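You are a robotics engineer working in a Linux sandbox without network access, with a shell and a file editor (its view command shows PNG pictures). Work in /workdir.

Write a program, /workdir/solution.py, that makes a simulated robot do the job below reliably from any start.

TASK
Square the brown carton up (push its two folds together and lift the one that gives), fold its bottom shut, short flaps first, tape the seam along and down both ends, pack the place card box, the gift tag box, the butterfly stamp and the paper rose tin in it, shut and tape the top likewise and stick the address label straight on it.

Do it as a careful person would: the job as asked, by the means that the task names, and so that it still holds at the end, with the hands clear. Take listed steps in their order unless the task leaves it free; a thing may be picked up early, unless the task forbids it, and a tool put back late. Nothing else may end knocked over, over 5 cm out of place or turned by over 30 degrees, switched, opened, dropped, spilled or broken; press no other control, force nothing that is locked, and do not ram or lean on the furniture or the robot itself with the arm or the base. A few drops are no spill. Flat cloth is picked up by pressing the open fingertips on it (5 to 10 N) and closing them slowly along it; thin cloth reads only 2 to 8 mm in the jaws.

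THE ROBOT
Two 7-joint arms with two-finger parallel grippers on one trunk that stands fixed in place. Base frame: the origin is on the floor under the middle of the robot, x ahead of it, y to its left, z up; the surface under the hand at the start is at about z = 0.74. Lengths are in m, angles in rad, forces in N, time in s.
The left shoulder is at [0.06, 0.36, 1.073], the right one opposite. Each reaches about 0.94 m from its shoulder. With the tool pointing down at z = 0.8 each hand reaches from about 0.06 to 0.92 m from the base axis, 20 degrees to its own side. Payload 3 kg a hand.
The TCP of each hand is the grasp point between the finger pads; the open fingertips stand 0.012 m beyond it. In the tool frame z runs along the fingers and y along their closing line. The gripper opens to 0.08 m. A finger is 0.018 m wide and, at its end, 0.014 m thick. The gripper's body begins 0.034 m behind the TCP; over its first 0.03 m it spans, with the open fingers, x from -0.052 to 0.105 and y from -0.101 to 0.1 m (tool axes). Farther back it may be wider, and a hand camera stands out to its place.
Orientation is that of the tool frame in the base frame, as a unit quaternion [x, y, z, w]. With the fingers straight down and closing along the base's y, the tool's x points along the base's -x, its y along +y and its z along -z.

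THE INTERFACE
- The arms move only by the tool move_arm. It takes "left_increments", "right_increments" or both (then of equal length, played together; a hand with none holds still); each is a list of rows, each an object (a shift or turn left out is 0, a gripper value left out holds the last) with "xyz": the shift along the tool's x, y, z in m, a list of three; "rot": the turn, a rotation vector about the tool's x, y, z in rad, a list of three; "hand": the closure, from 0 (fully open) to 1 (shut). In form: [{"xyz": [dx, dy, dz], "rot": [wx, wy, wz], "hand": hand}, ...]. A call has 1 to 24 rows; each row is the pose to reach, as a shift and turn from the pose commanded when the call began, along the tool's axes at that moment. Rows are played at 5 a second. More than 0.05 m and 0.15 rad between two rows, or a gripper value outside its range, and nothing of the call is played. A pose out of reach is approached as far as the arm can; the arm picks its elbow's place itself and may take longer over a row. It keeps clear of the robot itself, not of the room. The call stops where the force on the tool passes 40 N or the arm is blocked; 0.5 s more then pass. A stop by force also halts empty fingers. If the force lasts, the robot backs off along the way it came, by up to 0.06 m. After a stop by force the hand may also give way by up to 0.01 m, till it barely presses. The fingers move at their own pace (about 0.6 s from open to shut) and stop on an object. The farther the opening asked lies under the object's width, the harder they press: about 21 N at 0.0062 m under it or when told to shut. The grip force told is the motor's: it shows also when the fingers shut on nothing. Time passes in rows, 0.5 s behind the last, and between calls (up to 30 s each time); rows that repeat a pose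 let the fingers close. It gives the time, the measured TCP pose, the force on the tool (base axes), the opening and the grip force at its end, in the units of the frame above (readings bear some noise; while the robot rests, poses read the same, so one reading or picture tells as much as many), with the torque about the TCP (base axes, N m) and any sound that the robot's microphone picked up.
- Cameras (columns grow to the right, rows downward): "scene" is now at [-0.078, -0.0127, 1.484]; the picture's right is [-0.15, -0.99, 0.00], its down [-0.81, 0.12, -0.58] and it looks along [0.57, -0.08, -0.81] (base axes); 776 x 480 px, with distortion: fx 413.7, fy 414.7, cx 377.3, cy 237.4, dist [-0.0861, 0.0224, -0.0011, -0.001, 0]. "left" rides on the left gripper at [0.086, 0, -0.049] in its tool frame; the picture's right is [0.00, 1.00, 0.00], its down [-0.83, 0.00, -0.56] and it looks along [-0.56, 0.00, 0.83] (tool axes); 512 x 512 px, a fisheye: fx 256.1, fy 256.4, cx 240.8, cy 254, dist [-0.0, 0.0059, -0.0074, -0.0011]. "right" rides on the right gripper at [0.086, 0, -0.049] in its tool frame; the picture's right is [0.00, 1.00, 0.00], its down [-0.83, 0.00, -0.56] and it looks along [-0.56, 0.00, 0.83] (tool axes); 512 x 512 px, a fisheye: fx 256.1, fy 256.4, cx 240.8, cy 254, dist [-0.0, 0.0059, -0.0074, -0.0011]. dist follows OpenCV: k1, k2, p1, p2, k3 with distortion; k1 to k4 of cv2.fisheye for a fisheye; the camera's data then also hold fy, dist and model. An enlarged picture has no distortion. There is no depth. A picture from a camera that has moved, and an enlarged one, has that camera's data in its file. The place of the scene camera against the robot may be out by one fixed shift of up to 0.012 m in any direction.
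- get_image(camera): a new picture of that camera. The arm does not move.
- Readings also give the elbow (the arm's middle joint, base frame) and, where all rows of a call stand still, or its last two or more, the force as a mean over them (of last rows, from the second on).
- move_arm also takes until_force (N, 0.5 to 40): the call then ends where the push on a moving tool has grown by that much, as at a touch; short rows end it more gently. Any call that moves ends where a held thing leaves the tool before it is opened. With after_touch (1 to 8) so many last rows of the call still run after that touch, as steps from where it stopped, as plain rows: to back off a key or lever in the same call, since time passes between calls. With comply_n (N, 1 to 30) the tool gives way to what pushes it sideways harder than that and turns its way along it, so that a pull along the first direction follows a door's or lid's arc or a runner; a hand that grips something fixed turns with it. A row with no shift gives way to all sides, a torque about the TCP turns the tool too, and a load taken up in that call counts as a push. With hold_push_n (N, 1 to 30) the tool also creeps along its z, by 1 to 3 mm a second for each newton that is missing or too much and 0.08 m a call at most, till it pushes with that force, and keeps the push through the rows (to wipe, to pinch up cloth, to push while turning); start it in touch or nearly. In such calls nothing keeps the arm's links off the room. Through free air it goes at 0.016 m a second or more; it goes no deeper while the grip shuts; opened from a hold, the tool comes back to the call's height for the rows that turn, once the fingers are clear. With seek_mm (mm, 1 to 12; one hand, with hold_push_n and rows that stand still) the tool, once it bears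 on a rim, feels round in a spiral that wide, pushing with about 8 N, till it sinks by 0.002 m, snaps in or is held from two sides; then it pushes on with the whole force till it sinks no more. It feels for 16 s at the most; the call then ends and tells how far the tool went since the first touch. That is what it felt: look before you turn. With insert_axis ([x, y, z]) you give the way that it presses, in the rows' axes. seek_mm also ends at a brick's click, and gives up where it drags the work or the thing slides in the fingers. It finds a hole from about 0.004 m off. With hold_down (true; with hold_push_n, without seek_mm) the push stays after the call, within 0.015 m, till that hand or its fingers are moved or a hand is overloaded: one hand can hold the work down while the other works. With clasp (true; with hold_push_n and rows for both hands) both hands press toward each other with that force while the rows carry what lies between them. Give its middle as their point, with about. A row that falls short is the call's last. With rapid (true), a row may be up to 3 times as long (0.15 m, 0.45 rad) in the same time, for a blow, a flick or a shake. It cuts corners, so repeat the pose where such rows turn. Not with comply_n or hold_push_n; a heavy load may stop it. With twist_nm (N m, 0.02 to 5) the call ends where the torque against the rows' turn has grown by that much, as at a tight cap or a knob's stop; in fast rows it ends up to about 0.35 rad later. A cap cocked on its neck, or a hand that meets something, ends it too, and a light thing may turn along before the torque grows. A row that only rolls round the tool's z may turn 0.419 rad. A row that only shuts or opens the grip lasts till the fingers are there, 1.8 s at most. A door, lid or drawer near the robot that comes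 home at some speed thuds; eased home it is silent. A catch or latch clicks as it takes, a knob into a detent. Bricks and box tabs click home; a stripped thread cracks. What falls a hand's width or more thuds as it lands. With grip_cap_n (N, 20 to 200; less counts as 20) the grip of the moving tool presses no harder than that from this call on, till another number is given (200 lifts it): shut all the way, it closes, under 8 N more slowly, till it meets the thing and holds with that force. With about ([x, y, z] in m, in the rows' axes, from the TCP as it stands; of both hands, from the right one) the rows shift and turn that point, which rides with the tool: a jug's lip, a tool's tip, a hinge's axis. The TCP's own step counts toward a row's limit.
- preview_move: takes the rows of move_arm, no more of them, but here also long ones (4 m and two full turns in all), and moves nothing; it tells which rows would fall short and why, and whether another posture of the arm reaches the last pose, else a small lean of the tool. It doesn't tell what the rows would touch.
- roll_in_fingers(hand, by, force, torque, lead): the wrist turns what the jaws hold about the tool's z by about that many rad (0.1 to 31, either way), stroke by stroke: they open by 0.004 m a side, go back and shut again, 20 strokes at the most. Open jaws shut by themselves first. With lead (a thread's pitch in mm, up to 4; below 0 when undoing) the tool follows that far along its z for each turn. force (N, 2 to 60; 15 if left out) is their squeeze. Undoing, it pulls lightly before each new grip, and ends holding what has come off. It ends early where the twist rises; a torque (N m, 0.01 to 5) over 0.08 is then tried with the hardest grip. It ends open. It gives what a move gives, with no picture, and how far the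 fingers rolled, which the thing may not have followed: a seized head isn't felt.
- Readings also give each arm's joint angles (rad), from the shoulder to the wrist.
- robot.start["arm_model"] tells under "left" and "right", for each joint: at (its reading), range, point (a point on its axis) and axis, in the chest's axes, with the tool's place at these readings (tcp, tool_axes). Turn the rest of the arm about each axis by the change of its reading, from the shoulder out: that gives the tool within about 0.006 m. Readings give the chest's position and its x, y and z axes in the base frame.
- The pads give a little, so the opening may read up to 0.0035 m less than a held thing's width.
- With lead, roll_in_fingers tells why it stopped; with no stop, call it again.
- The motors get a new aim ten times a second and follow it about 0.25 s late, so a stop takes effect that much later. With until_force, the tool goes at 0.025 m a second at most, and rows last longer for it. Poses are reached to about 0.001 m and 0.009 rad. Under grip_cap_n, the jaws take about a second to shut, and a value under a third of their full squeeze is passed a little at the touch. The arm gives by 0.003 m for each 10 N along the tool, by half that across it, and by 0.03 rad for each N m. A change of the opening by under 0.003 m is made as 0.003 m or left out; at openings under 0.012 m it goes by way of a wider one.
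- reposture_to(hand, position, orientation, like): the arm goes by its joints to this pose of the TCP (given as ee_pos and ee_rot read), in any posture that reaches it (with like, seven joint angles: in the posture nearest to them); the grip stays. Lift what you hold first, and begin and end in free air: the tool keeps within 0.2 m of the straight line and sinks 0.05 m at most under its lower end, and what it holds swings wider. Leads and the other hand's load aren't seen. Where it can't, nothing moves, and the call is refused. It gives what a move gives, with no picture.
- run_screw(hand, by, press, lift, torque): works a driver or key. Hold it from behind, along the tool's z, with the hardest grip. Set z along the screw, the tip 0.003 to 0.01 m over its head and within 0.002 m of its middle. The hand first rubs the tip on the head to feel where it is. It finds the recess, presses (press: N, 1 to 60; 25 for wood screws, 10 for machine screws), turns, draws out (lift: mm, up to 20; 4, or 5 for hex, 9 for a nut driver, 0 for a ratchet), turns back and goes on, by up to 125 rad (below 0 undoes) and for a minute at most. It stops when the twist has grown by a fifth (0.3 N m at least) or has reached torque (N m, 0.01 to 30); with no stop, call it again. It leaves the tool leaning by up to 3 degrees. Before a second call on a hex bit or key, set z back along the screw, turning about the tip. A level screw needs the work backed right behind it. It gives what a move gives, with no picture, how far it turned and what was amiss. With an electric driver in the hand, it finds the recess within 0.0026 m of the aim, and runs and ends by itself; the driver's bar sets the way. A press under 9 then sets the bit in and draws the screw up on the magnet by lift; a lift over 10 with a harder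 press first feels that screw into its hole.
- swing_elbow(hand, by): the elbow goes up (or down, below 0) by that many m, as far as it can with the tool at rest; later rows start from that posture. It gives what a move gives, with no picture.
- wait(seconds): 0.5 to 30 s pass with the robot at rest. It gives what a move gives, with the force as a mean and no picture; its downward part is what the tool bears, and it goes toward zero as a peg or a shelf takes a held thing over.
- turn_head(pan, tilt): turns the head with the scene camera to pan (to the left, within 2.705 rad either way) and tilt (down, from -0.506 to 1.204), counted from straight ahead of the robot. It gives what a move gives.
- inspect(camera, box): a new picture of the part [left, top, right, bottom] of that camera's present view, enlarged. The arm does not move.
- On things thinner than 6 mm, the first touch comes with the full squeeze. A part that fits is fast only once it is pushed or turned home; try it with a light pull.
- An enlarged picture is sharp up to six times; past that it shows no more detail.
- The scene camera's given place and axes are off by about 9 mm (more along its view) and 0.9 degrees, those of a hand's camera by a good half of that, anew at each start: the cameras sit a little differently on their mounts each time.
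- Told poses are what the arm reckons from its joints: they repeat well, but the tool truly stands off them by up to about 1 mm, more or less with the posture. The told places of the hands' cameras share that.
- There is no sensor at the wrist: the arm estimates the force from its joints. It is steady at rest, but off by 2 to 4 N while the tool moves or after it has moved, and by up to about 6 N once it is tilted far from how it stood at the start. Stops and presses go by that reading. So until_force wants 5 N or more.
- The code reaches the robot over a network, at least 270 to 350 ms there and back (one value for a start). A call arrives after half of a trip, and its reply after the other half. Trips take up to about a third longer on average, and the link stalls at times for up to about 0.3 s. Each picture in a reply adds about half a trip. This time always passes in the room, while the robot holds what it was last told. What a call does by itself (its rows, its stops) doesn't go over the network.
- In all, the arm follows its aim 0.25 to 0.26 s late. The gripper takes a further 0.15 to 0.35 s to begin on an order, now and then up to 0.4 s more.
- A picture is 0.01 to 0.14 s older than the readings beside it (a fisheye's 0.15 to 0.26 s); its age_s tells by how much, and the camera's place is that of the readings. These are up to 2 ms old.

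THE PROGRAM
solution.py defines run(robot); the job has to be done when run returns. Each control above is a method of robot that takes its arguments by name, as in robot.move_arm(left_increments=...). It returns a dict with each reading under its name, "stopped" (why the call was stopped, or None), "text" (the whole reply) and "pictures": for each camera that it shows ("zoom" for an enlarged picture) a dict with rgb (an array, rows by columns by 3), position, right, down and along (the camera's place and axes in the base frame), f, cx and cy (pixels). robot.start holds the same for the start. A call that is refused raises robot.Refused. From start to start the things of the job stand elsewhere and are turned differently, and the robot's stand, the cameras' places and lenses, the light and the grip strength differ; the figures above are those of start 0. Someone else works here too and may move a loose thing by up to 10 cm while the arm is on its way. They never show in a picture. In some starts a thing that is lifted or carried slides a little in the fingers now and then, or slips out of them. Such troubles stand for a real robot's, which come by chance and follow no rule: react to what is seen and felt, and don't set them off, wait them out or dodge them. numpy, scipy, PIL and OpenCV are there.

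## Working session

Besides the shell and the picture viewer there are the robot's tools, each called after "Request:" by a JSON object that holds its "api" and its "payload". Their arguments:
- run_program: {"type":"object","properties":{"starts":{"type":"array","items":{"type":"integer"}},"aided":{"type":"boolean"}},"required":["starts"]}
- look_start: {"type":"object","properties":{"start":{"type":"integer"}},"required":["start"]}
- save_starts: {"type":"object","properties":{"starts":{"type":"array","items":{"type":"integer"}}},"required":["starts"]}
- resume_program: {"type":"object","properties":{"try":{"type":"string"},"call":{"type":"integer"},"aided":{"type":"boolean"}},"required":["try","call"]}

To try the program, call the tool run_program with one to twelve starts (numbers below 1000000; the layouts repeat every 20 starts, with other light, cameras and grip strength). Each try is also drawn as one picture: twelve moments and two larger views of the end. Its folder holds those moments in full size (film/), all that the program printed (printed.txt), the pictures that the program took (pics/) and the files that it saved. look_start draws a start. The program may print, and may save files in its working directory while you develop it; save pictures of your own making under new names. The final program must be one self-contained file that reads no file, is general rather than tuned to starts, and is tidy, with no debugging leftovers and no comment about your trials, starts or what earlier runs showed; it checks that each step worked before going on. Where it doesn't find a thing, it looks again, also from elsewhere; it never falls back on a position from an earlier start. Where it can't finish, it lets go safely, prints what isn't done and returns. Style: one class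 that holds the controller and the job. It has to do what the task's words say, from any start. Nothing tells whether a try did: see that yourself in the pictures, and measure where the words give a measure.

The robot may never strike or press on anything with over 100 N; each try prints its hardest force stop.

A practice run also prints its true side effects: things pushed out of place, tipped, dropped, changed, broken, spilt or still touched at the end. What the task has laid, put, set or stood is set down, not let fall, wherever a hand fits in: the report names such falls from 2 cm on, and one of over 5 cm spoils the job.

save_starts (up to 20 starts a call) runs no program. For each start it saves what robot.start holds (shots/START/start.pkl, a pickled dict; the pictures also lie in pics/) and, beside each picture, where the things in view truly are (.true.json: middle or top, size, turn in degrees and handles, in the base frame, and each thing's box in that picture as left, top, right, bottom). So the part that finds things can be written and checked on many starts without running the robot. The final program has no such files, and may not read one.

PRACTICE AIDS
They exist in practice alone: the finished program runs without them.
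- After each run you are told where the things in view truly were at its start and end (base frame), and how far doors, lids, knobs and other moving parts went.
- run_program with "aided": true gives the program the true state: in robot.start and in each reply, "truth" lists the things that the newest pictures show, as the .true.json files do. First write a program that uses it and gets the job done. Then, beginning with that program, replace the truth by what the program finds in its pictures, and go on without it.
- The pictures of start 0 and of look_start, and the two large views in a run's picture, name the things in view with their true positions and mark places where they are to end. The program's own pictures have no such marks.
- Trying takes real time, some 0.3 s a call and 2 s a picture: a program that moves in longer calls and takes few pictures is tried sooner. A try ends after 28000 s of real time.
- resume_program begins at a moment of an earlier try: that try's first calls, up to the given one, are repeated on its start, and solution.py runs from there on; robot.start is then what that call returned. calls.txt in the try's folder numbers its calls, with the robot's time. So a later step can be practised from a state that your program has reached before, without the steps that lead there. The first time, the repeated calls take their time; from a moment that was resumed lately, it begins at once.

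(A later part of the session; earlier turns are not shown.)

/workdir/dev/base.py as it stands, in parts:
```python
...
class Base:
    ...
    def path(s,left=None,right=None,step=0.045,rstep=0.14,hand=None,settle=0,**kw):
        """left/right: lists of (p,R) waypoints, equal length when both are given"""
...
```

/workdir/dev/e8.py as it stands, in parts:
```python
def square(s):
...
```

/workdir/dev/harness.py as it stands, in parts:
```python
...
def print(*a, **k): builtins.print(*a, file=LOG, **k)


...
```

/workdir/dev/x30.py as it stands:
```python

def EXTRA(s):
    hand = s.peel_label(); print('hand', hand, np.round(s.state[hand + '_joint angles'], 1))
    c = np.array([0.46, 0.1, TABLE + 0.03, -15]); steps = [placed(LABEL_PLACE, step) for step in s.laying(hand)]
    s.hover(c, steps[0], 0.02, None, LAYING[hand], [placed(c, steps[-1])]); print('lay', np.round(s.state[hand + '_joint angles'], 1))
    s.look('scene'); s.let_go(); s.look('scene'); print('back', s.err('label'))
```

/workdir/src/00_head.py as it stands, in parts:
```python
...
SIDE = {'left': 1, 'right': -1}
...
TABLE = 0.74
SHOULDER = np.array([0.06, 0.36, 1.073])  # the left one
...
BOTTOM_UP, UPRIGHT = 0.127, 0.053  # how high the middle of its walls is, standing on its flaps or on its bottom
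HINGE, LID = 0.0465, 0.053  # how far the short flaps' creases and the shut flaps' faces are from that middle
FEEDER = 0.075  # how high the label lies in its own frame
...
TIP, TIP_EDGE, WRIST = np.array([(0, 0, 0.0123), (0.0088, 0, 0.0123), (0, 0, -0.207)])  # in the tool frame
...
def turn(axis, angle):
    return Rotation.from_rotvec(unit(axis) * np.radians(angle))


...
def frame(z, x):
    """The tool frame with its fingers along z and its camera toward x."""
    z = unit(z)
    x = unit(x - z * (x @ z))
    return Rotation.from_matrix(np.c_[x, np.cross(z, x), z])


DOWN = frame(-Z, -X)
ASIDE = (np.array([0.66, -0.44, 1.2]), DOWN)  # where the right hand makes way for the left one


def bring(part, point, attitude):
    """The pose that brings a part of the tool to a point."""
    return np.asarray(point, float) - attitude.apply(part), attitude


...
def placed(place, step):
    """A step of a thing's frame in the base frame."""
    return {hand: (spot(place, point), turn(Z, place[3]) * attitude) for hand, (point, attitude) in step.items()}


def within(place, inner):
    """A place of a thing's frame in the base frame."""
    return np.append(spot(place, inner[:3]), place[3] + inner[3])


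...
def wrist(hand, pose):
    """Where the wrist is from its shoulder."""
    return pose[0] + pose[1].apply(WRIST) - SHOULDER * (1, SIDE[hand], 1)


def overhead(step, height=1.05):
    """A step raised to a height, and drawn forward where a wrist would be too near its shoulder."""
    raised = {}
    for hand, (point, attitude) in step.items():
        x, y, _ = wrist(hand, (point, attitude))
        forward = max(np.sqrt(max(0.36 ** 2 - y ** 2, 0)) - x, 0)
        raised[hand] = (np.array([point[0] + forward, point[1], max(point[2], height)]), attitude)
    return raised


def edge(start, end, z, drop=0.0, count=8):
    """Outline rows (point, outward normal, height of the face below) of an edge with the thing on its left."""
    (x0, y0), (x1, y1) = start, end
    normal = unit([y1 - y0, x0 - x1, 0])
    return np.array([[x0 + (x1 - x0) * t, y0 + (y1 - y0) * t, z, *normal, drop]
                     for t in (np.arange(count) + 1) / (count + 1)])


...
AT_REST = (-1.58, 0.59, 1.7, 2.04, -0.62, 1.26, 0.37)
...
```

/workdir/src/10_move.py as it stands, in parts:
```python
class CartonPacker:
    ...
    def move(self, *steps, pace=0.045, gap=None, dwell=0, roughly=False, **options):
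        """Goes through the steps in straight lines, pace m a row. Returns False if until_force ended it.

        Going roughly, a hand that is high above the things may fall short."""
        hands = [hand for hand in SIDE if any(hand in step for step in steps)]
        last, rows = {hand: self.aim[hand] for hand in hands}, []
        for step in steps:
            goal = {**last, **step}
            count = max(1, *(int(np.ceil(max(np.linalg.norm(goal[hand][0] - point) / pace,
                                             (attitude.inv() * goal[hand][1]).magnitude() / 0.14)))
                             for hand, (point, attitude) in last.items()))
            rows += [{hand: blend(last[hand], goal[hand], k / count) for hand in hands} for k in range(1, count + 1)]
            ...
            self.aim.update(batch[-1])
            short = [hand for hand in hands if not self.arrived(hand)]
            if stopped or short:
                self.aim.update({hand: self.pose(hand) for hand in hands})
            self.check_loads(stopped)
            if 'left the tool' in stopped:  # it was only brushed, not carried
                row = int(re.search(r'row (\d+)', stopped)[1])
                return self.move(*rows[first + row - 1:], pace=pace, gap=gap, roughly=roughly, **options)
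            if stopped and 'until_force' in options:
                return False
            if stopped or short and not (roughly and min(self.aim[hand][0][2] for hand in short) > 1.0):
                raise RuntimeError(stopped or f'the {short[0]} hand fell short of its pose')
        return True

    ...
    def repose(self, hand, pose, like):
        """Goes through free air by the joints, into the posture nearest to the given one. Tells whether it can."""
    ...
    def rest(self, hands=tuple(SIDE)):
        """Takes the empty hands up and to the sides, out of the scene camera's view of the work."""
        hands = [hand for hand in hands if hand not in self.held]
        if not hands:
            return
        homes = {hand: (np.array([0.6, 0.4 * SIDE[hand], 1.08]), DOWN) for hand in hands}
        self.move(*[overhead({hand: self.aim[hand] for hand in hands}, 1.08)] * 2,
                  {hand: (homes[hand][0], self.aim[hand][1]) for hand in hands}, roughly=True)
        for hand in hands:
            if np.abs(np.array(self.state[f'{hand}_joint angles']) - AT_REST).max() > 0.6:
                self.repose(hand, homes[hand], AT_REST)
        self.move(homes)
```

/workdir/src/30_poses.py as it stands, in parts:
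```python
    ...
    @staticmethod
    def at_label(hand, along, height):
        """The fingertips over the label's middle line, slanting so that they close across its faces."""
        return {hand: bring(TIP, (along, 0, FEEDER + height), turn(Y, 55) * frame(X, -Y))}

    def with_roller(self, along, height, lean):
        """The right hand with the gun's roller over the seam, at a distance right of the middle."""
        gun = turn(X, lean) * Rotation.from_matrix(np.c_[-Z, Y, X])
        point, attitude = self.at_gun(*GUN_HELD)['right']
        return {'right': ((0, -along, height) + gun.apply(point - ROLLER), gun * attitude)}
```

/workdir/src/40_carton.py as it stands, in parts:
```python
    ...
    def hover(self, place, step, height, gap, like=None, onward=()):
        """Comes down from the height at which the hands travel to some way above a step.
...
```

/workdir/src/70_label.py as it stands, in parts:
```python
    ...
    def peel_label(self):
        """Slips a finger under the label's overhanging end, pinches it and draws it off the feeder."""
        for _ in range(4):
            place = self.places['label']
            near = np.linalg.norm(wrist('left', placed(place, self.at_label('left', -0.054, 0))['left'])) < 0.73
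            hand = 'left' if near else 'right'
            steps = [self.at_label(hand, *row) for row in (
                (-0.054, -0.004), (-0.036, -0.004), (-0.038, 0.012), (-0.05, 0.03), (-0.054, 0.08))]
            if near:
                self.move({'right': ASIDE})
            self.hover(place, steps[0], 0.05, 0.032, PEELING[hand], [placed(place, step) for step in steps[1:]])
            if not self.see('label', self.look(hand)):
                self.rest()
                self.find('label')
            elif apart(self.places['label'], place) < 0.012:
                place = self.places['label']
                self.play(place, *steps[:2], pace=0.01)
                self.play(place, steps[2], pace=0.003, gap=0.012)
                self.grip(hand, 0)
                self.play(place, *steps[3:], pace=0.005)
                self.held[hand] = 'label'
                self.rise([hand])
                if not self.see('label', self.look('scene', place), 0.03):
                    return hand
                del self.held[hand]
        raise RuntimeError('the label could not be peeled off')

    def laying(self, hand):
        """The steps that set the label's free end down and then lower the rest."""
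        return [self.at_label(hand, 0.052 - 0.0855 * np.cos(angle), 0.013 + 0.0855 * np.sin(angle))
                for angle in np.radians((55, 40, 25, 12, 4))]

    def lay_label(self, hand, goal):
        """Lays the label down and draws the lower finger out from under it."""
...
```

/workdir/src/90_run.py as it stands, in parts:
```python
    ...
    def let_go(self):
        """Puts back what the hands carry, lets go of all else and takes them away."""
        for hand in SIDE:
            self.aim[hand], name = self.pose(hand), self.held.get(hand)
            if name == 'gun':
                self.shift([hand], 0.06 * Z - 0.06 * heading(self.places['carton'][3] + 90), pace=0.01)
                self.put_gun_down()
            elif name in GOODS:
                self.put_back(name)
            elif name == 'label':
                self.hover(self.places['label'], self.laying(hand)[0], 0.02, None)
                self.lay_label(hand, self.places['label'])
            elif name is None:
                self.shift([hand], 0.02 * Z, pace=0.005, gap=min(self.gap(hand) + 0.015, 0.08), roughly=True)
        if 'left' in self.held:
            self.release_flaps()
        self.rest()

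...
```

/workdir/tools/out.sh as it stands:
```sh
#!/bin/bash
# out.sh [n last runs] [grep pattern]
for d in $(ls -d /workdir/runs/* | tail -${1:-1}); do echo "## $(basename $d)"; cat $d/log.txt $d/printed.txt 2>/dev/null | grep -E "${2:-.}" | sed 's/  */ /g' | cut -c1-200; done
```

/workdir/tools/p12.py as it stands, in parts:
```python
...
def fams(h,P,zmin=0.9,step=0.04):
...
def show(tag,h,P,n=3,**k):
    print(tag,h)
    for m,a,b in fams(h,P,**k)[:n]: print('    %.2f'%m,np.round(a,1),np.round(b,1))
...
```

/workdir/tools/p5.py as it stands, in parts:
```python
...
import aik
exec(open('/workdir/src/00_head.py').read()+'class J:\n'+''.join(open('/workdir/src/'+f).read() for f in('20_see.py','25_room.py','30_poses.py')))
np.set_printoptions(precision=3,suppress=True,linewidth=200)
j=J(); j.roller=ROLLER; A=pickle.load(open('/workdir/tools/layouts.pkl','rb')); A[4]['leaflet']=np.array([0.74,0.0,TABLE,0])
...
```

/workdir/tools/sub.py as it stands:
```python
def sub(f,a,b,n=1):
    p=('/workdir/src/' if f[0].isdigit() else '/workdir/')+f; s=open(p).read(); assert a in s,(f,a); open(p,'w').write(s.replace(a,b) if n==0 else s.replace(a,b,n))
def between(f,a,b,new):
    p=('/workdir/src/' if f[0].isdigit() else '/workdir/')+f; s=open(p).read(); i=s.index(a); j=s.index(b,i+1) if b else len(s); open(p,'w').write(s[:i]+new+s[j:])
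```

Request:
{"api": "run_program", "payload": {"starts": [0,19,10], "aided": true}}

```text
start 0: the program ran to its end; ended at 89 s after 45 calls; force stops 0; side effects: oc label is still touched; picture: runs/076_start0/film.png
truly, at the start (base frame, m): brown carton middle [0.365, 0.015, 0.742], turned -88.0 degrees; place card box middle [0.489, 0.374, 0.762], turned -8.0 degrees; brown carton inside top [0.32, 0.013, 0.818], turned -88.0 degrees; gift tag box middle [0.582, 0.364, 0.76], turned -8.0 degrees; butterfly stamp middle [0.471, 0.243, 0.759], turned -3.0 degrees; paper rose tin middle [0.564, 0.23, 0.762], turned -8.0 degrees; address label middle [0.439, -0.511, 0.815], turned -108.0 degrees; carton leaflet middle [0.714, -0.14, 0.873], turned -89.0 degrees; brown carton back top flap middle [0.458, -0.133, 0.751], turned to 0.0 degrees (shut 90.0, open 0.0); order board middle [0.527, 0.306, 0.743], turned -8.0 degrees; brown carton front top flap middle [0.453, 0.017, 0.742], turned to 0.0 degrees (shut 90.0, open 0.0); red parcel tape gun middle [0.403, -0.317, 0.769], turned 3.0 degrees; brown carton left top flap middle [0.448, 0.052, 0.748], turned to 0.0 degrees (shut 90.0, open 0.0); brown carton back wall middle [0.369, -0.135, 0.751], turned to 178.0 degrees (shut 90.0, open 0.0); brown carton left wall middle [0.363, 0.05, 0.748], turned to 2.0 degrees (shut 90.0, open 0.0); brown carton back bottom flap middle [0.28, -0.138, 0.751], turned to 0.0 degrees (shut 90.0, open 0.0)
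truly, at the end (base frame, m): brown carton middle [0.365, 0.015, 0.742], turned -88.0 degrees; place card box middle [0.489, 0.374, 0.762], turned -8.0 degrees; brown carton inside top [0.32, 0.013, 0.818], turned -88.0 degrees; gift tag box middle [0.582, 0.364, 0.76], turned -8.0 degrees; butterfly stamp middle [0.471, 0.243, 0.759], turned -3.0 degrees; paper rose tin middle [0.564, 0.23, 0.762], turned -8.0 degrees; address label middle [0.391, -0.495, 0.861], turned -108.0 degrees; label feeder middle [0.464, -0.519, 0.777], turned -108.0 degrees; red parcel tape gun middle [0.403, -0.317, 0.769], turned 3.0 degrees; brown carton right wall middle [0.37, -0.171, 0.744], turned to 2.0 degrees (shut 90.0, open 0.0); brown carton right bottom flap middle [0.285, -0.173, 0.744], turned to -0.0 degrees (shut 90.0, open 0.0); order board middle [0.527, 0.306, 0.743], turned -8.0 degrees; brown carton back wall middle [0.369, -0.135, 0.751], turned to 178.0 degrees (shut 90.0, open 0.0); brown carton back bottom flap middle [0.28, -0.138, 0.751], turned to 0.0 degrees (shut 90.0, open 0.0); brown carton back top flap middle [0.458, -0.133, 0.751], turned to 0.0 degrees (shut 90.0, open 0.0)
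truly, parts that move: brown carton back top flap turns from 90 (shut) to 0 (open) degrees: 0 at the start, 0 to 0 on the way, 0 at the end; brown carton front top flap turns from 90 (shut) to 0 (open) degrees: 0 at the start, 0 to 0 on the way, 0 at the end; brown carton left top flap turns from 90 (shut) to 0 (open) degrees: 0 at the start, 0 to 0 on the way, 0 at the end; brown carton back wall turns from 90 (shut) to 0 (open) degrees: 178 at the start, 178 to 178 on the way, 178 at the end; brown carton left wall turns from 90 (shut) to 0 (open) degrees: 2 at the start, 2 to 2 on the way, 2 at the end; brown carton back bottom flap turns from 90 (shut) to 0 (open) degrees: 0 at the start, 0 to 0 on the way, 0 at the end; brown carton right top flap turns from 90 (shut) to 0 (open) degrees: -0 at the start, -0 to -0 on the way, -0 at the end; brown carton right wall turns from 90 (shut) to 0 (open) degrees: 2 at the start, 2 to 2 on the way, 2 at the end

start 19: the program ran to its end; ended at 97 s after 45 calls; force stops 0; side effects: none; picture: runs/076_start19/film.png
truly, at the start (base frame, m): brown carton middle [0.356, 0.149, 0.742], turned -85.0 degrees; place card box middle [0.442, 0.388, 0.762], turned 100.0 degrees; brown carton inside top [0.312, 0.146, 0.818], turned -85.0 degrees; gift tag box middle [0.423, 0.48, 0.76], turned 100.0 degrees; butterfly stamp middle [0.572, 0.41, 0.759], turned 105.0 degrees; paper rose tin middle [0.556, 0.502, 0.762], turned 100.0 degrees; address label middle [0.468, -0.418, 0.815], turned -94.0 degrees; brown carton back wall middle [0.369, 0.0, 0.751], turned to 178.0 degrees (shut 90.0, open 0.0); brown carton back top flap middle [0.457, 0.008, 0.751], turned to 0.0 degrees (shut 90.0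, open 0.0); order board middle [0.495, 0.444, 0.743], turned 100.0 degrees; brown carton back bottom flap middle [0.28, -0.008, 0.751], turned to 0.0 degrees (shut 90.0, open 0.0); brown carton front top flap middle [0.445, 0.157, 0.742], turned to 0.0 degrees (shut 90.0, open 0.0); brown carton left top flap middle [0.438, 0.192, 0.748], turned to 0.0 degrees (shut 90.0, open 0.0); brown carton left wall middle [0.353, 0.184, 0.748], turned to 2.0 degrees (shut 90.0, open 0.0); brown carton front bottom flap middle [0.268, 0.142, 0.742], turned to 0.0 degrees (shut 90.0, open 0.0); brown carton left bottom flap middle [0.268, 0.177, 0.748], turned to 0.0 degrees (shut 90.0, open 0.0)
truly, at the end (base frame, m): brown carton middle [0.356, 0.149, 0.742], turned -85.0 degrees; place card box middle [0.442, 0.388, 0.762], turned 100.0 degrees; brown carton inside top [0.312, 0.146, 0.818], turned -85.0 degrees; gift tag box middle [0.423, 0.48, 0.76], turned 100.0 degrees; butterfly stamp middle [0.572, 0.41, 0.759], turned 105.0 degrees; paper rose tin middle [0.556, 0.502, 0.762], turned 100.0 degrees; address label middle [0.467, -0.42, 0.815], turned -94.0 degrees; label feeder middle [0.493, -0.42, 0.777], turned -94.0 degrees; order board middle [0.495, 0.444, 0.743], turned 100.0 degrees; red parcel tape gun middle [0.402, -0.231, 0.769], turned 0.0 degrees; brown carton left top flap middle [0.438, 0.192, 0.748], turned to 0.0 degrees (shut 90.0, open 0.0); carton leaflet middle [0.722, 0.074, 0.873], turned -83.0 degrees; tea towel middle [0.695, -0.686, 0.756], its own corners [[0.67, -0.613, 0.741], [0.567, -0.709, 0.741], [0.812, -0.739, 0.744], [0.743, -0.571, 0.742]], 28% lying open; brown carton front top flap middle [0.445, 0.157, 0.742], turned to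 0.0 degrees (shut 90.0, open 0.0)
truly, parts that move: brown carton back wall turns from 90 (shut) to 0 (open) degrees: 178 at the start, 178 to 178 on the way, 178 at the end; brown carton back top flap turns from 90 (shut) to 0 (open) degrees: 0 at the start, 0 to 0 on the way, 0 at the end; brown carton back bottom flap turns from 90 (shut) to 0 (open) degrees: 0 at the start, 0 to 0 on the way, 0 at the end; brown carton front top flap turns from 90 (shut) to 0 (open) degrees: 0 at the start, 0 to 0 on the way, 0 at the end; brown carton left top flap turns from 90 (shut) to 0 (open) degrees: 0 at the start, 0 to 0 on the way, 0 at the end; brown carton left wall turns from 90 (shut) to 0 (open) degrees: 2 at the start, 2 to 2 on the way, 2 at the end; brown carton front bottom flap turns from 90 (shut) to 0 (open) degrees: 0 at the start, 0 to 0 on the way, 0 at the end; brown carton left bottom flap turns from 90 (shut) to 0 (open) degrees: 0 at the start, 0 to 0 on the way, 0 at the end

start 10: the program ran to its end; ended at 49 s after 29 calls; force stops 0; side effects: none; picture: runs/076_start10/film.png
truly, at the start (base frame, m): brown carton middle [0.439, 0.207, 0.742], turned -79.0 degrees; place card box middle [0.639, 0.53, 0.762], turned -140.0 degrees; brown carton inside top [0.395, 0.198, 0.818], turned -79.0 degrees; gift tag box middle [0.569, 0.467, 0.76], turned -140.0 degrees; butterfly stamp middle [0.554, 0.631, 0.759], turned -135.0 degrees; paper rose tin middle [0.482, 0.57, 0.762], turned -140.0 degrees; address label middle [0.406, -0.306, 0.815], turned -82.0 degrees; brown carton back wall middle [0.468, 0.06, 0.751], turned to 178.0 degrees (shut 90.0, open 0.0); brown carton back top flap middle [0.555, 0.077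, 0.751], turned to -0.0 degrees (shut 90.0, open 0.0); brown carton back bottom flap middle [0.381, 0.042, 0.751], turned to 0.0 degrees (shut 90.0, open 0.0); carton leaflet middle [0.705, 0.156, 0.873], turned -89.0 degrees; order board middle [0.563, 0.547, 0.743], turned -140.0 degrees; brown carton front top flap middle [0.526, 0.224, 0.742], turned to 0.0 degrees (shut 90.0, open 0.0); brown carton left wall middle [0.432, 0.241, 0.748], turned to 2.0 degrees (shut 90.0, open 0.0); brown carton front bottom flap middle [0.352, 0.189, 0.742], turned to 0.0 degrees (shut 90.0, open 0.0); brown carton left top flap middle [0.515, 0.258, 0.748], turned to 0.0 degrees (shut 90.0, open 0.0)
truly, at the end (base frame, m): brown carton middle [0.439, 0.207, 0.742], turned -79.0 degrees; place card box middle [0.639, 0.53, 0.762], turned -140.0 degrees; brown carton inside top [0.395, 0.198, 0.818], turned -79.0 degrees; gift tag box middle [0.569, 0.467, 0.76], turned -140.0 degrees; butterfly stamp middle [0.554, 0.631, 0.759], turned -135.0 degrees; paper rose tin middle [0.482, 0.57, 0.762], turned -140.0 degrees; address label middle [0.406, -0.306, 0.815], turned -82.0 degrees; red parcel tape gun middle [0.414, -0.124, 0.769], turned -12.0 degrees; brown carton back wall middle [0.468, 0.06, 0.751], turned to 178.0 degrees (shut 90.0, open 0.0); brown carton right wall middle [0.475, 0.025, 0.744], turned to 2.0 degrees (shut 90.0, open 0.0); brown carton right bottom flap middle [0.392, 0.009, 0.744], turned to -0.0 degrees (shut 90.0, open 0.0); brown carton back bottom flap middle [0.381, 0.042, 0.751], turned to 0.0 degrees (shut 90.0, open 0.0); brown carton right top flap middle [0.558, 0.042, 0.744], turned to -0.0 degrees (shut 90.0, open 0.0); brown carton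 back top flap middle [0.555, 0.077, 0.751], turned to -0.0 degrees (shut 90.0, open 0.0); carton leaflet middle [0.705, 0.156, 0.873], turned -89.0 degrees; brown carton front bottom flap middle [0.352, 0.189, 0.742], turned to 0.0 degrees (shut 90.0, open 0.0)
truly, parts that move: brown carton back wall turns from 90 (shut) to 0 (open) degrees: 178 at the start, 178 to 178 on the way, 178 at the end; brown carton back top flap turns from 90 (shut) to 0 (open) degrees: -0 at the start, -0 to -0 on the way, -0 at the end; brown carton back bottom flap turns from 90 (shut) to 0 (open) degrees: 0 at the start, 0 to 0 on the way, 0 at the end; brown carton front top flap turns from 90 (shut) to 0 (open) degrees: 0 at the start, 0 to 0 on the way, 0 at the end; brown carton left wall turns from 90 (shut) to 0 (open) degrees: 2 at the start, 2 to 2 on the way, 2 at the end; brown carton front bottom flap turns from 90 (shut) to 0 (open) degrees: 0 at the start, 0 to 0 on the way, 0 at the end; brown carton left top flap turns from 90 (shut) to 0 (open) degrees: 0 at the start, 0 to 0 on the way, 0 at the end; brown carton right bottom flap turns from 90 (shut) to 0 (open) degrees: -0 at the start, -0 to -0 on the way, -0 at the end
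```

```bash
cd /workdir; tools/out.sh 3 | grep -v '^==' | cut -c1-260
```

```text
## 076_start0
 #20 repose right ['EXTRA', 'peel_label'] True [-2.2 0.9 2. 2.6 -1.5 0.8 -0.6]
 #21 PREVIEW ['right_increments'] ['run', 'EXTRA', 'peel_label'] short: row 6 (row 6: the arm would meet the robot's body; short by 0.007 m and 0.0 rad; another posture of the arm reaches the last pos
 #22 repose right ['EXTRA', 'peel_label'] True [-2.2 0.9 2. 2.6 -1.5 0.8 -0.6]
 #26 peel_label:1224 r[0.7 1.3 4.9] 0.032 [-2.1 0.8 1.2 2.8 -2.6 0.5 0.1]
 #27 STOP stopped in row 5 (right hand): the held thing left the tool; the commanded pose is now the measured one ['EXTRA', 'peel_label', 'play', 'move']
 #27 peel_label:1225 r[0.3 1.3 3.8] 0.012 [-2.2 0.7 1.3 2.8 -2.5 0.5 0.1]
 #28 peel_label:1225 r[0.8 1.9 3.3] 0.012 [-2.2 0.7 1.3 2.8 -2.5 0.5 0.1]
 #29 peel_label:1226 r[ 5.5 -0.7 15.8] 0.001 [-2.2 0.7 1.3 2.8 -2.5 0.5 0.1]
 #30 peel_label:1227 r[0.2 1.2 3.3] 0.001 [-2.7 0.5 1.9 2.9 -2.3 0.2 0.1]
 #31 peel_label:1229 r[0.2 0.5 5.4] 0.001 [-2.5 0.6 2.1 2.6 -1.2 0.5 -0.7]
 #32 see label False score 0.09 moved [0. 0. 0.] err label -105.2 -11.7 -0.2
hand right [-2.5 0.6 2.1 2.6 -1.2 0.5 -0.7]
 #33 repose right ['run', 'EXTRA'] True [-0.7 0.8 1.5 2.2 -0.9 0.5 -1.6]
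lay [-0.6 0.8 1.3 2.2 -1. 0.3 -1.5]
FAILED at call 44 RuntimeError('the left hand fell short of its pose') ['EXTRA:1461', 'let_go:1303', 'rest:372', 'move:310']
left [0.6 0.399 1.1 ] [0.3 0.8 0.7] [-1.61 0.54 1.74 2.01 -0.56 1.28 0.33]
right [ 0.365 -0.486 0.908] [0. 2.3 3.2] [-2.85 0.44 2.07 2.9 -2.39 0.12 0.26]
## 076_start10
 #20 peel_label:1217 r[-1.7 1.3 -1.4] 0.080 [-1.2 0.4 1.4 1.6 -0.4 1.5 0.1]
 #21 repose left ['EXTRA', 'peel_label'] False [-1.6 0.6 1.7 2. -0.6 1.2 0.3]
 #22 repose left ['EXTRA', 'peel_label'] False [-1.6 0.6 1.7 2. -0.6 1.2 0.3]
 #23 repose left ['EXTRA', 'peel_label'] False [-1.6 0.6 1.7 2. -0.6 1.2 0.3]
 #24 repose left ['EXTRA', 'peel_label'] False [-1.6 0.6 1.7 2. -0.6 1.2 0.3]
 #25 repose left ['EXTRA', 'peel_label'] False [-1.6 0.6 1.7 2. -0.6 1.2 0.3]
 #26 repose left ['EXTRA', 'peel_label'] False [-1.6 0.6 1.7 2. -0.6 1.2 0.3]
 #27 repose left ['EXTRA', 'peel_label'] False [-1.6 0.6 1.7 2. -0.6 1.2 0.3]
FAILED at call 28 RuntimeError('the left hand fell short of its pose') ['EXTRA:1458', 'peel_label:1218', 'hover:790', 'move:310']
left [ 0.454 -0.02 1.063] [ 1.2 -0.6 -0.1] [-2.05 0.13 2.86 2.33 -0.41 0.64 2.08]
right [ 0.659 -0.441 1.2 ] [-0.9 0.7 0.6] [-1.24 0.4 1.35 1.55 -0.4 1.5 0.12]
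## 076_start19
 #20 repose right ['EXTRA', 'peel_label'] True [-2.1 0.9 2. 2.6 -1.4 0.7 -0.7]
 #24 peel_label:1224 r[-0.9 0.3 -0.3] 0.032 [-1.9 0.8 1.3 2.8 -2.5 0.5 0.1]
 #25 STOP stopped in row 4 (right hand): the held thing left the tool; the commanded pose is now the measured one ['EXTRA', 'peel_label', 'play', 'move']
 #25 peel_label:1225 r[ 0. -0.7 -2.4] 0.012 [-1.9 0.8 1.3 2.8 -2.5 0.5 0.1]
 #26 peel_label:1225 r[ 0.4 0. -2.9] 0.012 [-1.9 0.7 1.3 2.8 -2.5 0.5 0.1]
 #27 peel_label:1226 r[12. 0.1 11.5] 0.001 [-1.9 0.7 1.3 2.8 -2.5 0.5 0.1]
 #28 peel_label:1227 r[ 0.8 -1.1 -2.6] 0.000 [-2.4 0.5 1.9 2.9 -2.3 0.2 0.1]
 #29 peel_label:1229 r[-1.2 1. -2. ] 0.000 [-2.3 0.6 2.1 2.6 -1.1 0.4 -0.8]
 #30 see label False score 0.10 moved [0. 0. 0.] err label -93.3 -4.6 -0.4
hand right [-2.3 0.6 2.1 2.6 -1.1 0.4 -0.8]
 #31 repose right ['run', 'EXTRA'] True [-0.7 0.8 1.5 2.2 -0.9 0.5 -1.6]
lay [-0.6 0.8 1.3 2.2 -1. 0.4 -1.5]
back label 0.7 0.4 -0.4
```

```bash
cd /workdir; grep -h peel_label runs/074_start9/log.txt runs/071*/log.txt | cut -c1-70; cat > /tmp/e.py <<'E'
exec(open('/workdir/tools/sub.py').read())
between('00_head.py',"\nASIDE = (","\n\n","")
between('00_head.py',"def overhead(","def edge(",'''def overhead(step, height=1.05):
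    """A step raised to a height, and drawn forward or inward where a wrist would be too near a shoulder."""
    raised = {}
    for hand, (point, attitude) in step.items():
        x, y, _ = wrist(hand, (point, attitude))
        clear_x, clear_y = np.sqrt(np.maximum(0.36 ** 2 - np.square([y, x]), 0))
        forward, inward = max(clear_x - x, 0), max(clear_y - SIDE[hand] * y - 2 * SHOULDER[1], 0)
        raised[hand] = (point + (forward, SIDE[hand] * inward, max(height - point[2], 0)), attitude)
    return raised


''')
sub('70_label.py',"""            if near:
                self.move({'right': ASIDE})
""","")
sub('70_label.py',"(-0.038, 0.012), (-0.05, 0.03), (-0.054, 0.08))]","(-0.036, 0.014), (-0.048, 0.032), (-0.048, 0.1))]")
sub('90_run.py',"""                self.hover(self.places['label'], self.laying(hand)[0], 0.02, None)
                self.lay_label(hand, self.places['label'])
""","""                place = within(self.places['feeder'], (0.02, 0, 0, 0))
                self.hover(place, self.laying(hand)[0], 0.02, None)
                self.lay_label(hand, place)
""")
sub('10_move.py','''            if stopped and 'until_force' in options:
                return False
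            if stopped or short and not (roughly and min(self.aim[hand][0][2] for hand in short) > 1.0):
''','''            if 'until_force' in options if stopped else short and roughly:
                return False
            if stopped or short:
''')
sub('10_move.py','''        """Goes through the steps in straight lines, pace m a row. Returns False if until_force ended it.

        Going roughly, a hand that is high above the things may fall short."""''','''        """Goes through the steps in straight lines, pace m a row.

        Returns False if until_force ended it or if, going roughly, a hand fell short."""''')
between('10_move.py',"        self.move(*[overhead({hand","        self.move(homes)",'''        self.move(*[overhead({hand: self.aim[hand] for hand in hands}, 1.08)] * 2,
                  {hand: (homes[hand][0], self.aim[hand][1]) for hand in hands}, roughly=True)
        for hand in hands:
            if self.aim[hand][0][2] < 1.0:
                self.move(overhead({hand: self.aim[hand]}, 1.08), roughly=True)
            if np.abs(np.array(self.state[f'{hand}_joint angles']) - AT_REST).max() > 0.6:
                self.repose(hand, homes[hand], AT_REST)
''')
E
python3 /tmp/e.py; python3 tools/build.py 0 1 -v P,Q,peel_label -x dev/x30.py
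```

```text
  #483 repose right ['stick_label', 'peel_label'] True [-2.4  1.6  1.9
  #487 peel_label:1098 r[ 0.  -1.4  1.3] 0.032 bbf90 btf90 fbf90 ftf90
  #488 peel_label:1099 r[ 0.  -0.2 -0.6] 0.012 bbf90 btf90 fbf90 ftf90
  #489 peel_label:1100 r[ 4.9 -0.2  4.6] 0.004 bbf90 btf90 fbf90 ftf90
  #490 peel_label:1101 r[ 2.3 -1.  -1.1] 0.000 bbf90 btf90 fbf90 ftf90
```

Request:
{"api": "run_program", "payload": {"starts": [0,10,13], "aided": true}}

```text
start 0: the program ran to its end; ended at 93 s after 46 calls; force stops 0; side effects: none; picture: runs/077_start0/film.png
truly, at the start (base frame, m): brown carton middle [0.365, 0.015, 0.742], turned -88.0 degrees; place card box middle [0.489, 0.374, 0.762], turned -8.0 degrees; brown carton inside top [0.32, 0.013, 0.818], turned -88.0 degrees; gift tag box middle [0.582, 0.364, 0.76], turned -8.0 degrees; butterfly stamp middle [0.471, 0.243, 0.759], turned -3.0 degrees; paper rose tin middle [0.564, 0.23, 0.762], turned -8.0 degrees; address label middle [0.439, -0.511, 0.815], turned -108.0 degrees; carton leaflet middle [0.714, -0.14, 0.873], turned -89.0 degrees; brown carton back top flap middle [0.458, -0.133, 0.751], turned to 0.0 degrees (shut 90.0, open 0.0); order board middle [0.527, 0.306, 0.743], turned -8.0 degrees; brown carton front top flap middle [0.453, 0.017, 0.742], turned to 0.0 degrees (shut 90.0, open 0.0); red parcel tape gun middle [0.403, -0.317, 0.769], turned 3.0 degrees; brown carton left top flap middle [0.448, 0.052, 0.748], turned to 0.0 degrees (shut 90.0, open 0.0); brown carton back wall middle [0.369, -0.135, 0.751], turned to 178.0 degrees (shut 90.0, open 0.0); brown carton left wall middle [0.363, 0.05, 0.748], turned to 2.0 degrees (shut 90.0, open 0.0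); brown carton back bottom flap middle [0.28, -0.138, 0.751], turned to 0.0 degrees (shut 90.0, open 0.0)
truly, at the end (base frame, m): brown carton middle [0.365, 0.015, 0.742], turned -88.0 degrees; place card box middle [0.489, 0.374, 0.762], turned -8.0 degrees; brown carton inside top [0.32, 0.013, 0.818], turned -88.0 degrees; gift tag box middle [0.582, 0.364, 0.76], turned -8.0 degrees; butterfly stamp middle [0.471, 0.243, 0.759], turned -3.0 degrees; paper rose tin middle [0.564, 0.23, 0.762], turned -8.0 degrees; address label middle [0.476, -0.523, 0.816], turned -108.0 degrees; label feeder middle [0.464, -0.519, 0.777], turned -108.0 degrees; order board middle [0.527, 0.306, 0.743], turned -8.0 degrees; red parcel tape gun middle [0.403, -0.317, 0.769], turned 3.0 degrees; carton leaflet middle [0.714, -0.14, 0.873], turned -89.0 degrees; brown carton right top flap middle [0.455, -0.168, 0.744], turned to -0.0 degrees (shut 90.0, open 0.0); brown carton back top flap middle [0.458, -0.133, 0.751], turned to 0.0 degrees (shut 90.0, open 0.0)
truly, parts that move: brown carton back top flap turns from 90 (shut) to 0 (open) degrees: 0 at the start, 0 to 0 on the way, 0 at the end; brown carton front top flap turns from 90 (shut) to 0 (open) degrees: 0 at the start, 0 to 0 on the way, 0 at the end; brown carton left top flap turns from 90 (shut) to 0 (open) degrees: 0 at the start, 0 to 0 on the way, 0 at the end; brown carton back wall turns from 90 (shut) to 0 (open) degrees: 178 at the start, 178 to 178 on the way, 178 at the end; brown carton left wall turns from 90 (shut) to 0 (open) degrees: 2 at the start, 2 to 2 on the way, 2 at the end; brown carton back bottom flap turns from 90 (shut) to 0 (open) degrees: 0 at the start, 0 to 0 on the way,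 0 at the end; brown carton right top flap turns from 90 (shut) to 0 (open) degrees: -0 at the start, -0 to -0 on the way, -0 at the end; brown carton right wall turns from 90 (shut) to 0 (open) degrees: 2 at the start, 2 to 2 on the way, 2 at the end

start 10: the program ran to its end; ended at 65 s after 32 calls; force stops 0; side effects: none; picture: runs/077_start10/film.png
truly, at the start (base frame, m): brown carton middle [0.439, 0.207, 0.742], turned -79.0 degrees; place card box middle [0.639, 0.53, 0.762], turned -140.0 degrees; brown carton inside top [0.395, 0.198, 0.818], turned -79.0 degrees; gift tag box middle [0.569, 0.467, 0.76], turned -140.0 degrees; butterfly stamp middle [0.554, 0.631, 0.759], turned -135.0 degrees; paper rose tin middle [0.482, 0.57, 0.762], turned -140.0 degrees; address label middle [0.406, -0.306, 0.815], turned -82.0 degrees; brown carton back wall middle [0.468, 0.06, 0.751], turned to 178.0 degrees (shut 90.0, open 0.0); brown carton back top flap middle [0.555, 0.077, 0.751], turned to -0.0 degrees (shut 90.0, open 0.0); brown carton back bottom flap middle [0.381, 0.042, 0.751], turned to 0.0 degrees (shut 90.0, open 0.0); carton leaflet middle [0.705, 0.156, 0.873], turned -89.0 degrees; order board middle [0.563, 0.547, 0.743], turned -140.0 degrees; brown carton front top flap middle [0.526, 0.224, 0.742], turned to 0.0 degrees (shut 90.0, open 0.0); brown carton left wall middle [0.432, 0.241, 0.748], turned to 2.0 degrees (shut 90.0, open 0.0); brown carton front bottom flap middle [0.352, 0.189, 0.742], turned to 0.0 degrees (shut 90.0, open 0.0); brown carton left top flap middle [0.515, 0.258, 0.748], turned to 0.0 degrees (shut 90.0, open 0.0)
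truly, at the end (base frame, m): brown carton middle [0.439, 0.207, 0.742], turned -79.0 degrees; place card box middle [0.639, 0.53, 0.762], turned -140.0 degrees; gift tag box middle [0.569, 0.467, 0.76], turned -140.0 degrees; butterfly stamp middle [0.554, 0.631, 0.759], turned -135.0 degrees; paper rose tin middle [0.482, 0.57, 0.762], turned -140.0 degrees; address label middle [0.406, -0.306, 0.815], turned -82.0 degrees; label feeder middle [0.432, -0.302, 0.777], turned -82.0 degrees; red parcel tape gun middle [0.414, -0.124, 0.769], turned -12.0 degrees; brown carton right bottom flap middle [0.392, 0.009, 0.744], turned to -0.0 degrees (shut 90.0, open 0.0); brown carton back bottom flap middle [0.381, 0.042, 0.751], turned to 0.0 degrees (shut 90.0, open 0.0); brown carton right wall middle [0.475, 0.025, 0.744], turned to 2.0 degrees (shut 90.0, open 0.0); brown carton back wall middle [0.468, 0.06, 0.751], turned to 178.0 degrees (shut 90.0, open 0.0); tea towel middle [0.695, -0.586, 0.756], its own corners [[0.67, -0.513, 0.741], [0.567, -0.609, 0.741], [0.812, -0.639, 0.744], [0.743, -0.471, 0.742]], 28% lying open; brown carton right top flap middle [0.558, 0.042, 0.744], turned to -0.0 degrees (shut 90.0, open 0.0); brown carton back top flap middle [0.555, 0.077, 0.751], turned to -0.0 degrees (shut 90.0, open 0.0)
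truly, parts that move: brown carton back wall turns from 90 (shut) to 0 (open) degrees: 178 at the start, 178 to 178 on the way, 178 at the end; brown carton back top flap turns from 90 (shut) to 0 (open) degrees: -0 at the start, -0 to -0 on the way, -0 at the end; brown carton back bottom flap turns from 90 (shut) to 0 (open) degrees: 0 at the start, 0 to 0 on the way, 0 at the end; brown carton front top flap turns from 90 (shut) to 0 (open) degrees: 0 at the start, 0 to 0 on the way, 0 at the end; brown carton left wall turns from 90 (shut) to 0 (open) degrees: 2 at the start, 2 to 2 on the way, 2 at the end; brown carton front bottom flap turns from 90 (shut) to 0 (open) degrees: 0 at the start, 0 to 0 on the way, 0 at the end; brown carton left top flap turns from 90 (shut) to 0 (open) degrees: 0 at the start, 0 to 0 on the way, 0 at the end; brown carton right bottom flap turns from 90 (shut) to 0 (open) degrees: -0 at the start, -0 to -0 on the way, -0 at the end

start 13: the program ran to its end; ended at 97 s after 44 calls; force stops 0; side effects: none; picture: runs/077_start13/film.png
truly, at the start (base frame, m): brown carton middle [0.416, 0.106, 0.742], turned -80.0 degrees; place card box middle [0.405, 0.375, 0.762], turned 122.0 degrees; brown carton inside top [0.372, 0.098, 0.818], turned -80.0 degrees; gift tag box middle [0.353, 0.454, 0.76], turned 122.0 degrees; butterfly stamp middle [0.518, 0.445, 0.759], turned 127.0 degrees; paper rose tin middle [0.468, 0.525, 0.762], turned 122.0 degrees; address label middle [0.459, -0.399, 0.815], turned -115.0 degrees; carton leaflet middle [0.748, 0.004, 0.873], turned -98.0 degrees; order board middle [0.433, 0.448, 0.743], turned 122.0 degrees; brown carton back top flap middle [0.531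, -0.026, 0.751], turned to 0.0 degrees (shut 90.0, open 0.0); brown carton back wall middle [0.443, -0.042, 0.751], turned to 178.0 degrees (shut 90.0, open 0.0); brown carton front top flap middle [0.504, 0.122, 0.742], turned to 0.0 degrees (shut 90.0, open 0.0); brown carton left top flap middle [0.493, 0.156, 0.748], turned to 0.0 degrees (shut 90.0, open 0.0); red parcel tape gun middle [0.443, -0.21, 0.769], turned -6.0 degrees; brown carton left wall middle [0.41, 0.14, 0.748], turned to 2.0 degrees (shut 90.0, open 0.0); brown carton back bottom flap middle [0.356, -0.058, 0.751], turned to 0.0 degrees (shut 90.0, open 0.0)
truly, at the end (base frame, m): place card box middle [0.405, 0.375, 0.762], turned 122.0 degrees; brown carton inside top [0.372, 0.098, 0.818], turned -80.0 degrees; gift tag box middle [0.353, 0.454, 0.76], turned 122.0 degrees; butterfly stamp middle [0.518, 0.445, 0.759], turned 127.0 degrees; paper rose tin middle [0.468, 0.525, 0.762], turned 122.0 degrees; address label middle [0.483, -0.411, 0.815], turned -115.0 degrees; label feeder middle [0.482, -0.41, 0.777], turned -115.0 degrees; order board middle [0.433, 0.448, 0.743], turned 122.0 degrees; red parcel tape gun middle [0.443, -0.21, 0.769], turned -6.0 degrees; brown carton left top flap middle [0.493, 0.156, 0.748], turned to 0.0 degrees (shut 90.0, open 0.0); tea towel middle [0.695, -0.686, 0.756], its own corners [[0.67, -0.613, 0.741], [0.567, -0.709, 0.741], [0.812, -0.739, 0.744], [0.743, -0.571, 0.742]], 28% lying open; brown carton front top flap middle [0.504, 0.122, 0.742], turned to 0.0 degrees (shut 90.0, open 0.0)
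truly, parts that move: brown carton back top flap turns from 90 (shut) to 0 (open) degrees: 0 at the start, 0 to 0 on the way, 0 at the end; brown carton back wall turns from 90 (shut) to 0 (open) degrees: 178 at the start, 178 to 178 on the way, 178 at the end; brown carton front top flap turns from 90 (shut) to 0 (open) degrees: 0 at the start, 0 to 0 on the way, 0 at the end; brown carton left top flap turns from 90 (shut) to 0 (open) degrees: 0 at the start, 0 to 0 on the way, 0 at the end; brown carton left wall turns from 90 (shut) to 0 (open) degrees: 2 at the start, 2 to 2 on the way, 2 at the end; brown carton back bottom flap turns from 90 (shut) to 0 (open) degrees: 0 at the start, 0 to 0 on the way, 0 at the end; brown carton right bottom flap turns from 90 (shut) to 0 (open) degrees: -0 at the start, -0 to -0 on the way, -0 at the end; brown carton right top flap turns from 90 (shut) to 0 (open) degrees: -0 at the start, -0 to -0 on the way, -0 at the end
```

```bash
cd /workdir; tools/out.sh 3 | grep -v '^==' | cut -c1-260
```

```text
## 077_start0
 #20 repose right ['EXTRA', 'peel_label'] True [-2.2 0.9 2. 2.6 -1.5 0.8 -0.6]
 #21 PREVIEW ['right_increments'] ['run', 'EXTRA', 'peel_label'] short: row 6 (row 6: the arm would meet the robot's body; short by 0.021 m and 0.0 rad; another posture of the arm reaches the last pos
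 #22 repose right ['EXTRA', 'peel_label'] True [-2.2 0.9 2. 2.6 -1.5 0.8 -0.6]
 #26 peel_label:1224 r[-0.6 0.8 4. ] 0.032 [-2.1 0.8 1.2 2.8 -2.6 0.5 0.1]
 #27 peel_label:1225 r[0.5 1.7 3.8] 0.012 [-2.2 0.7 1.3 2.8 -2.5 0.5 0.1]
 #28 peel_label:1226 r[3.4 2.3 9.2] 0.003 [-2.2 0.7 1.3 2.8 -2.5 0.5 0.1]
 #29 peel_label:1227 r[0.5 1.1 3.5] 0.000 [-2.8 0.4 2.1 2.9 -2.2 0.1 0.1]
 #30 peel_label:1229 r[-0.5 0.9 3.9] 0.000 [-2.4 0.6 2.1 2.6 -1.3 0.5 -0.7]
 #31 see label False score 0.10 moved [0. 0. 0.] err label -109.5 -7.7 -0.7
hand right [-2.4 0.6 2.1 2.6 -1.3 0.5 -0.7]
 #32 repose right ['run', 'EXTRA'] True [-0.7 0.8 1.5 2.2 -0.9 0.5 -1.6]
lay [-0.6 0.8 1.3 2.2 -1. 0.4 -1.5]
back label -37.5 11.3 0.3
## 077_start10
 #20 repose left ['EXTRA', 'peel_label'] True [ 1.3 -0.2 -0.2 2.5 -0.8 0.9 -2.9]
 #21 PREVIEW ['left_increments'] ['run', 'EXTRA', 'peel_label'] hort: row 1, 2, 3, 4, 5, 6 (row 1: the arm would meet the other arm; short by 0.064 m and 0.0 rad; no clear posture reaches the last pos
 #22 repose left ['EXTRA', 'peel_label'] False [ 1.3 -0.2 -0.2 2.5 -0.8 0.9 -2.9]
 #23 repose left ['EXTRA', 'peel_label'] True [ 1.3 -0.2 -0.2 2.5 -0.8 0.9 -2.9]
 #24 PREVIEW ['left_increments'] ['run', 'EXTRA', 'peel_label'] hort: row 1, 2, 3, 4, 5, 6 (row 1: the arm would meet the other arm; short by 0.066 m and 0.0 rad; no clear posture reaches the last pos
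 #25 repose left ['EXTRA', 'peel_label'] False [ 1.3 -0.2 -0.2 2.5 -0.8 0.9 -2.9]
 #26 repose left ['EXTRA', 'peel_label'] True [-1. 0.4 2.2 2.4 -1.1 1.1 -2.8]
 #27 PREVIEW ['left_increments'] ['run', 'EXTRA', 'peel_label'] hort: row 1, 2, 3, 4, 5, 6 (row 1: the arm would meet the other arm; short by 0.066 m and 0.0 rad; no clear posture reaches the last pos
 #28 repose left ['EXTRA', 'peel_label'] True [-0.6 0.9 2. 2.4 -1.4 1.6 -2.6]
 #29 PREVIEW ['left_increments'] ['run', 'EXTRA', 'peel_label'] hort: row 1, 2, 3, 4, 5, 6 (row 1: the arm would meet the other arm; short by 0.066 m and 0.0 rad; no clear posture reaches the last pos
 #30 repose left ['EXTRA', 'peel_label'] True [ 1.3 -0.2 -0.2 2.5 -0.9 0.9 -2.9]
FAILED at call 31 RuntimeError('the left hand fell short of its pose') ['EXTRA:1459', 'peel_label:1218', 'hover:792', 'move:310']
left [ 0.346 -0.262 0.903] [ 1. -1.6 -0.6] [ 1.39 0.6 -0.17 1.73 -0.7 0.85 -2.83]
right [ 0.6 -0.401 1.08 ] [-0.7 0.2 0.8] [-1.65 0.35 1.69 2.06 -0.39 1.15 0.21]
## 077_start13
 #20 repose left ['EXTRA', 'peel_label'] True [-0.3 0.1 1.3 2.2 -1. 0.5 -3.4]
 #24 peel_label:1224 l[-1.8 1.2 -0.5] 0.032 [ 0.7 1.2 0.7 1.1 -1.5 0.9 -3.2]
 #25 peel_label:1225 l[ 0.6 0.8 -1. ] 0.012 [ 0.7 1.2 0.7 1.2 -1.5 0.9 -3.2]
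 #26 peel_label:1226 l[0.7 1.1 5.3] 0.000 [ 0.7 1.2 0.7 1.2 -1.5 0.9 -3.2]
 #27 peel_label:1227 l[-1.1 0.9 -0.1] 0.000 [ 0.7 1. 0.8 1.3 -1.4 1. -3.3]
 #28 peel_label:1229 l[-0.9 -0.3 1.8] 0.000 [-0.3 0.2 1.3 2.2 -1. 0.6 -3.4]
 #29 see label False score 0.13 moved [0. 0. 0.] err label 26.1 -245.1 -0.4
hand left [-0.3 0.2 1.3 2.2 -1. 0.6 -3.4]
 #30 repose left ['run', 'EXTRA'] True [-0.2 0.2 1. 2. -0.7 1.4 -2.4]
lay [-0.2 0.3 1. 2.1 -0.8 1.4 -2.2]
back label -20.9 10.9 0.6
```

```bash
cd /workdir; cat > /tmp/e.py <<'E'
exec(open('/workdir/tools/sub.py').read())
between('30_poses.py',"    def at_label(","    def with_roller",'''    def at_label(hand, along, height):
        """The fingertips over the label's middle line, slanting so that they close across its faces.

        The left hand comes in askew, which keeps its wrist off the right shoulder."""
        part, skew = (TIP - 0.007 * X, -30) if hand == 'left' else (TIP, 0)
        return {hand: bring(part, (along, 0, FEEDER + height), turn(Y, 55) * turn(Z, skew) * frame(X, -Y))}

''')
sub('70_label.py',"< 0.73","< 0.66")
E
python3 /tmp/e.py; cat > tools/p20.py <<'E'
import sys; sys.path.insert(0,'/workdir/tools')
from p12 import *
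for k in range(20):
    L=np.array(A[k]['feeder'],float); d=np.linalg.norm(wrist('left',placed(L,j.at_label('left',-0.054,0))['left']))
    if d>0.74: continue
    S=[placed(L,j.at_label('left',a,h)) for a,h in ((-0.054,0.046),(-0.054,-0.004),(-0.036,-0.004),(-0.048,0.032),(-0.048,0.1))]
    r=fams('left',[s['left'] for s in [overhead(S[0])]+S+[overhead(S[-1])]])
    print(k,'%.3f'%d,'dR %.3f'%np.hypot(*wrist('right',placed(L,j.at_label('right',-0.054,0))['right'])[:2]),*(['m %.2f'%r[0][0],np.round(r[0][1],1)] if r else []))
for c in ((0.43,0.2),(0.43,0.05),(0.56,0.05)):
  G=np.array([c[0]+0.038,c[1],TABLE+UPRIGHT+LID-FEEDER,75])
  show(c,'left',[placed(G,j.at_label('left',a,h))['left'] for a,h in ((0,0.2),(0,0.083),(-0.033,0.019),(-0.065,0.019))],1)
p,R=j.at_label('left',0,0)['left']; print(p,R.apply(X),[np.round(p+R.apply(TIP+s*0.0088*X),4) for s in (-1,1)])
E
python3 tools/p20.py
```

```text
1 0.689 dR 0.318 m 0.63 [0.9 0.6 0.2 1.5 0.6 0.4 1.2]
5 0.615 dR 0.262 m 0.48 [1.1 0.4 0.1 1.8 0.8 0.2 1.1]
10 0.618 dR 0.170 m 0.66 [-0.6  0.7  1.8  2.4 -1.7  0.8 -2.5]
12 0.613 dR 0.258 m 0.51 [-0.1  1.1  1.5  1.9 -1.8  0.8 -3.1]
13 0.671 dR 0.239 m 0.24 [ 0.   0.8  1.2  1.8 -1.4  0.4 -3.4]
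16 0.679 dR 0.305 m 0.62 [ 0.3  0.7  0.9  1.6 -1.4  0.5 -3. ]
19 0.716 dR 0.233 m 0.33 [-0.2  0.6  1.3  2.1 -1.6  0.5 -2.8]
(0.43, 0.2) left
    0.36 [-1.4  0.8  2.2  2.6 -1.5  1.4 -2.1] [-0.7  0.7  1.5  2.6 -1.8  1.4 -1.6]
(0.43, 0.05) left
    0.69 [-0.8  0.5  1.9  2.3 -1.3  1.4 -2. ] [ 0.1  0.5  0.9  2.2 -1.4  1.2 -1.6]
(0.56, 0.05) left
    0.99 [-0.1  0.2  0.8  2.  -1.1  1.  -2.2] [ 0.3  0.6  0.6  1.9 -1.4  1.1 -1.9]
[-0.008  0.     0.087] [-0.287 -0.866  0.41 ] [array([0.001, 0.002, 0.074]), array([-0.004, -0.014,  0.082])]
```

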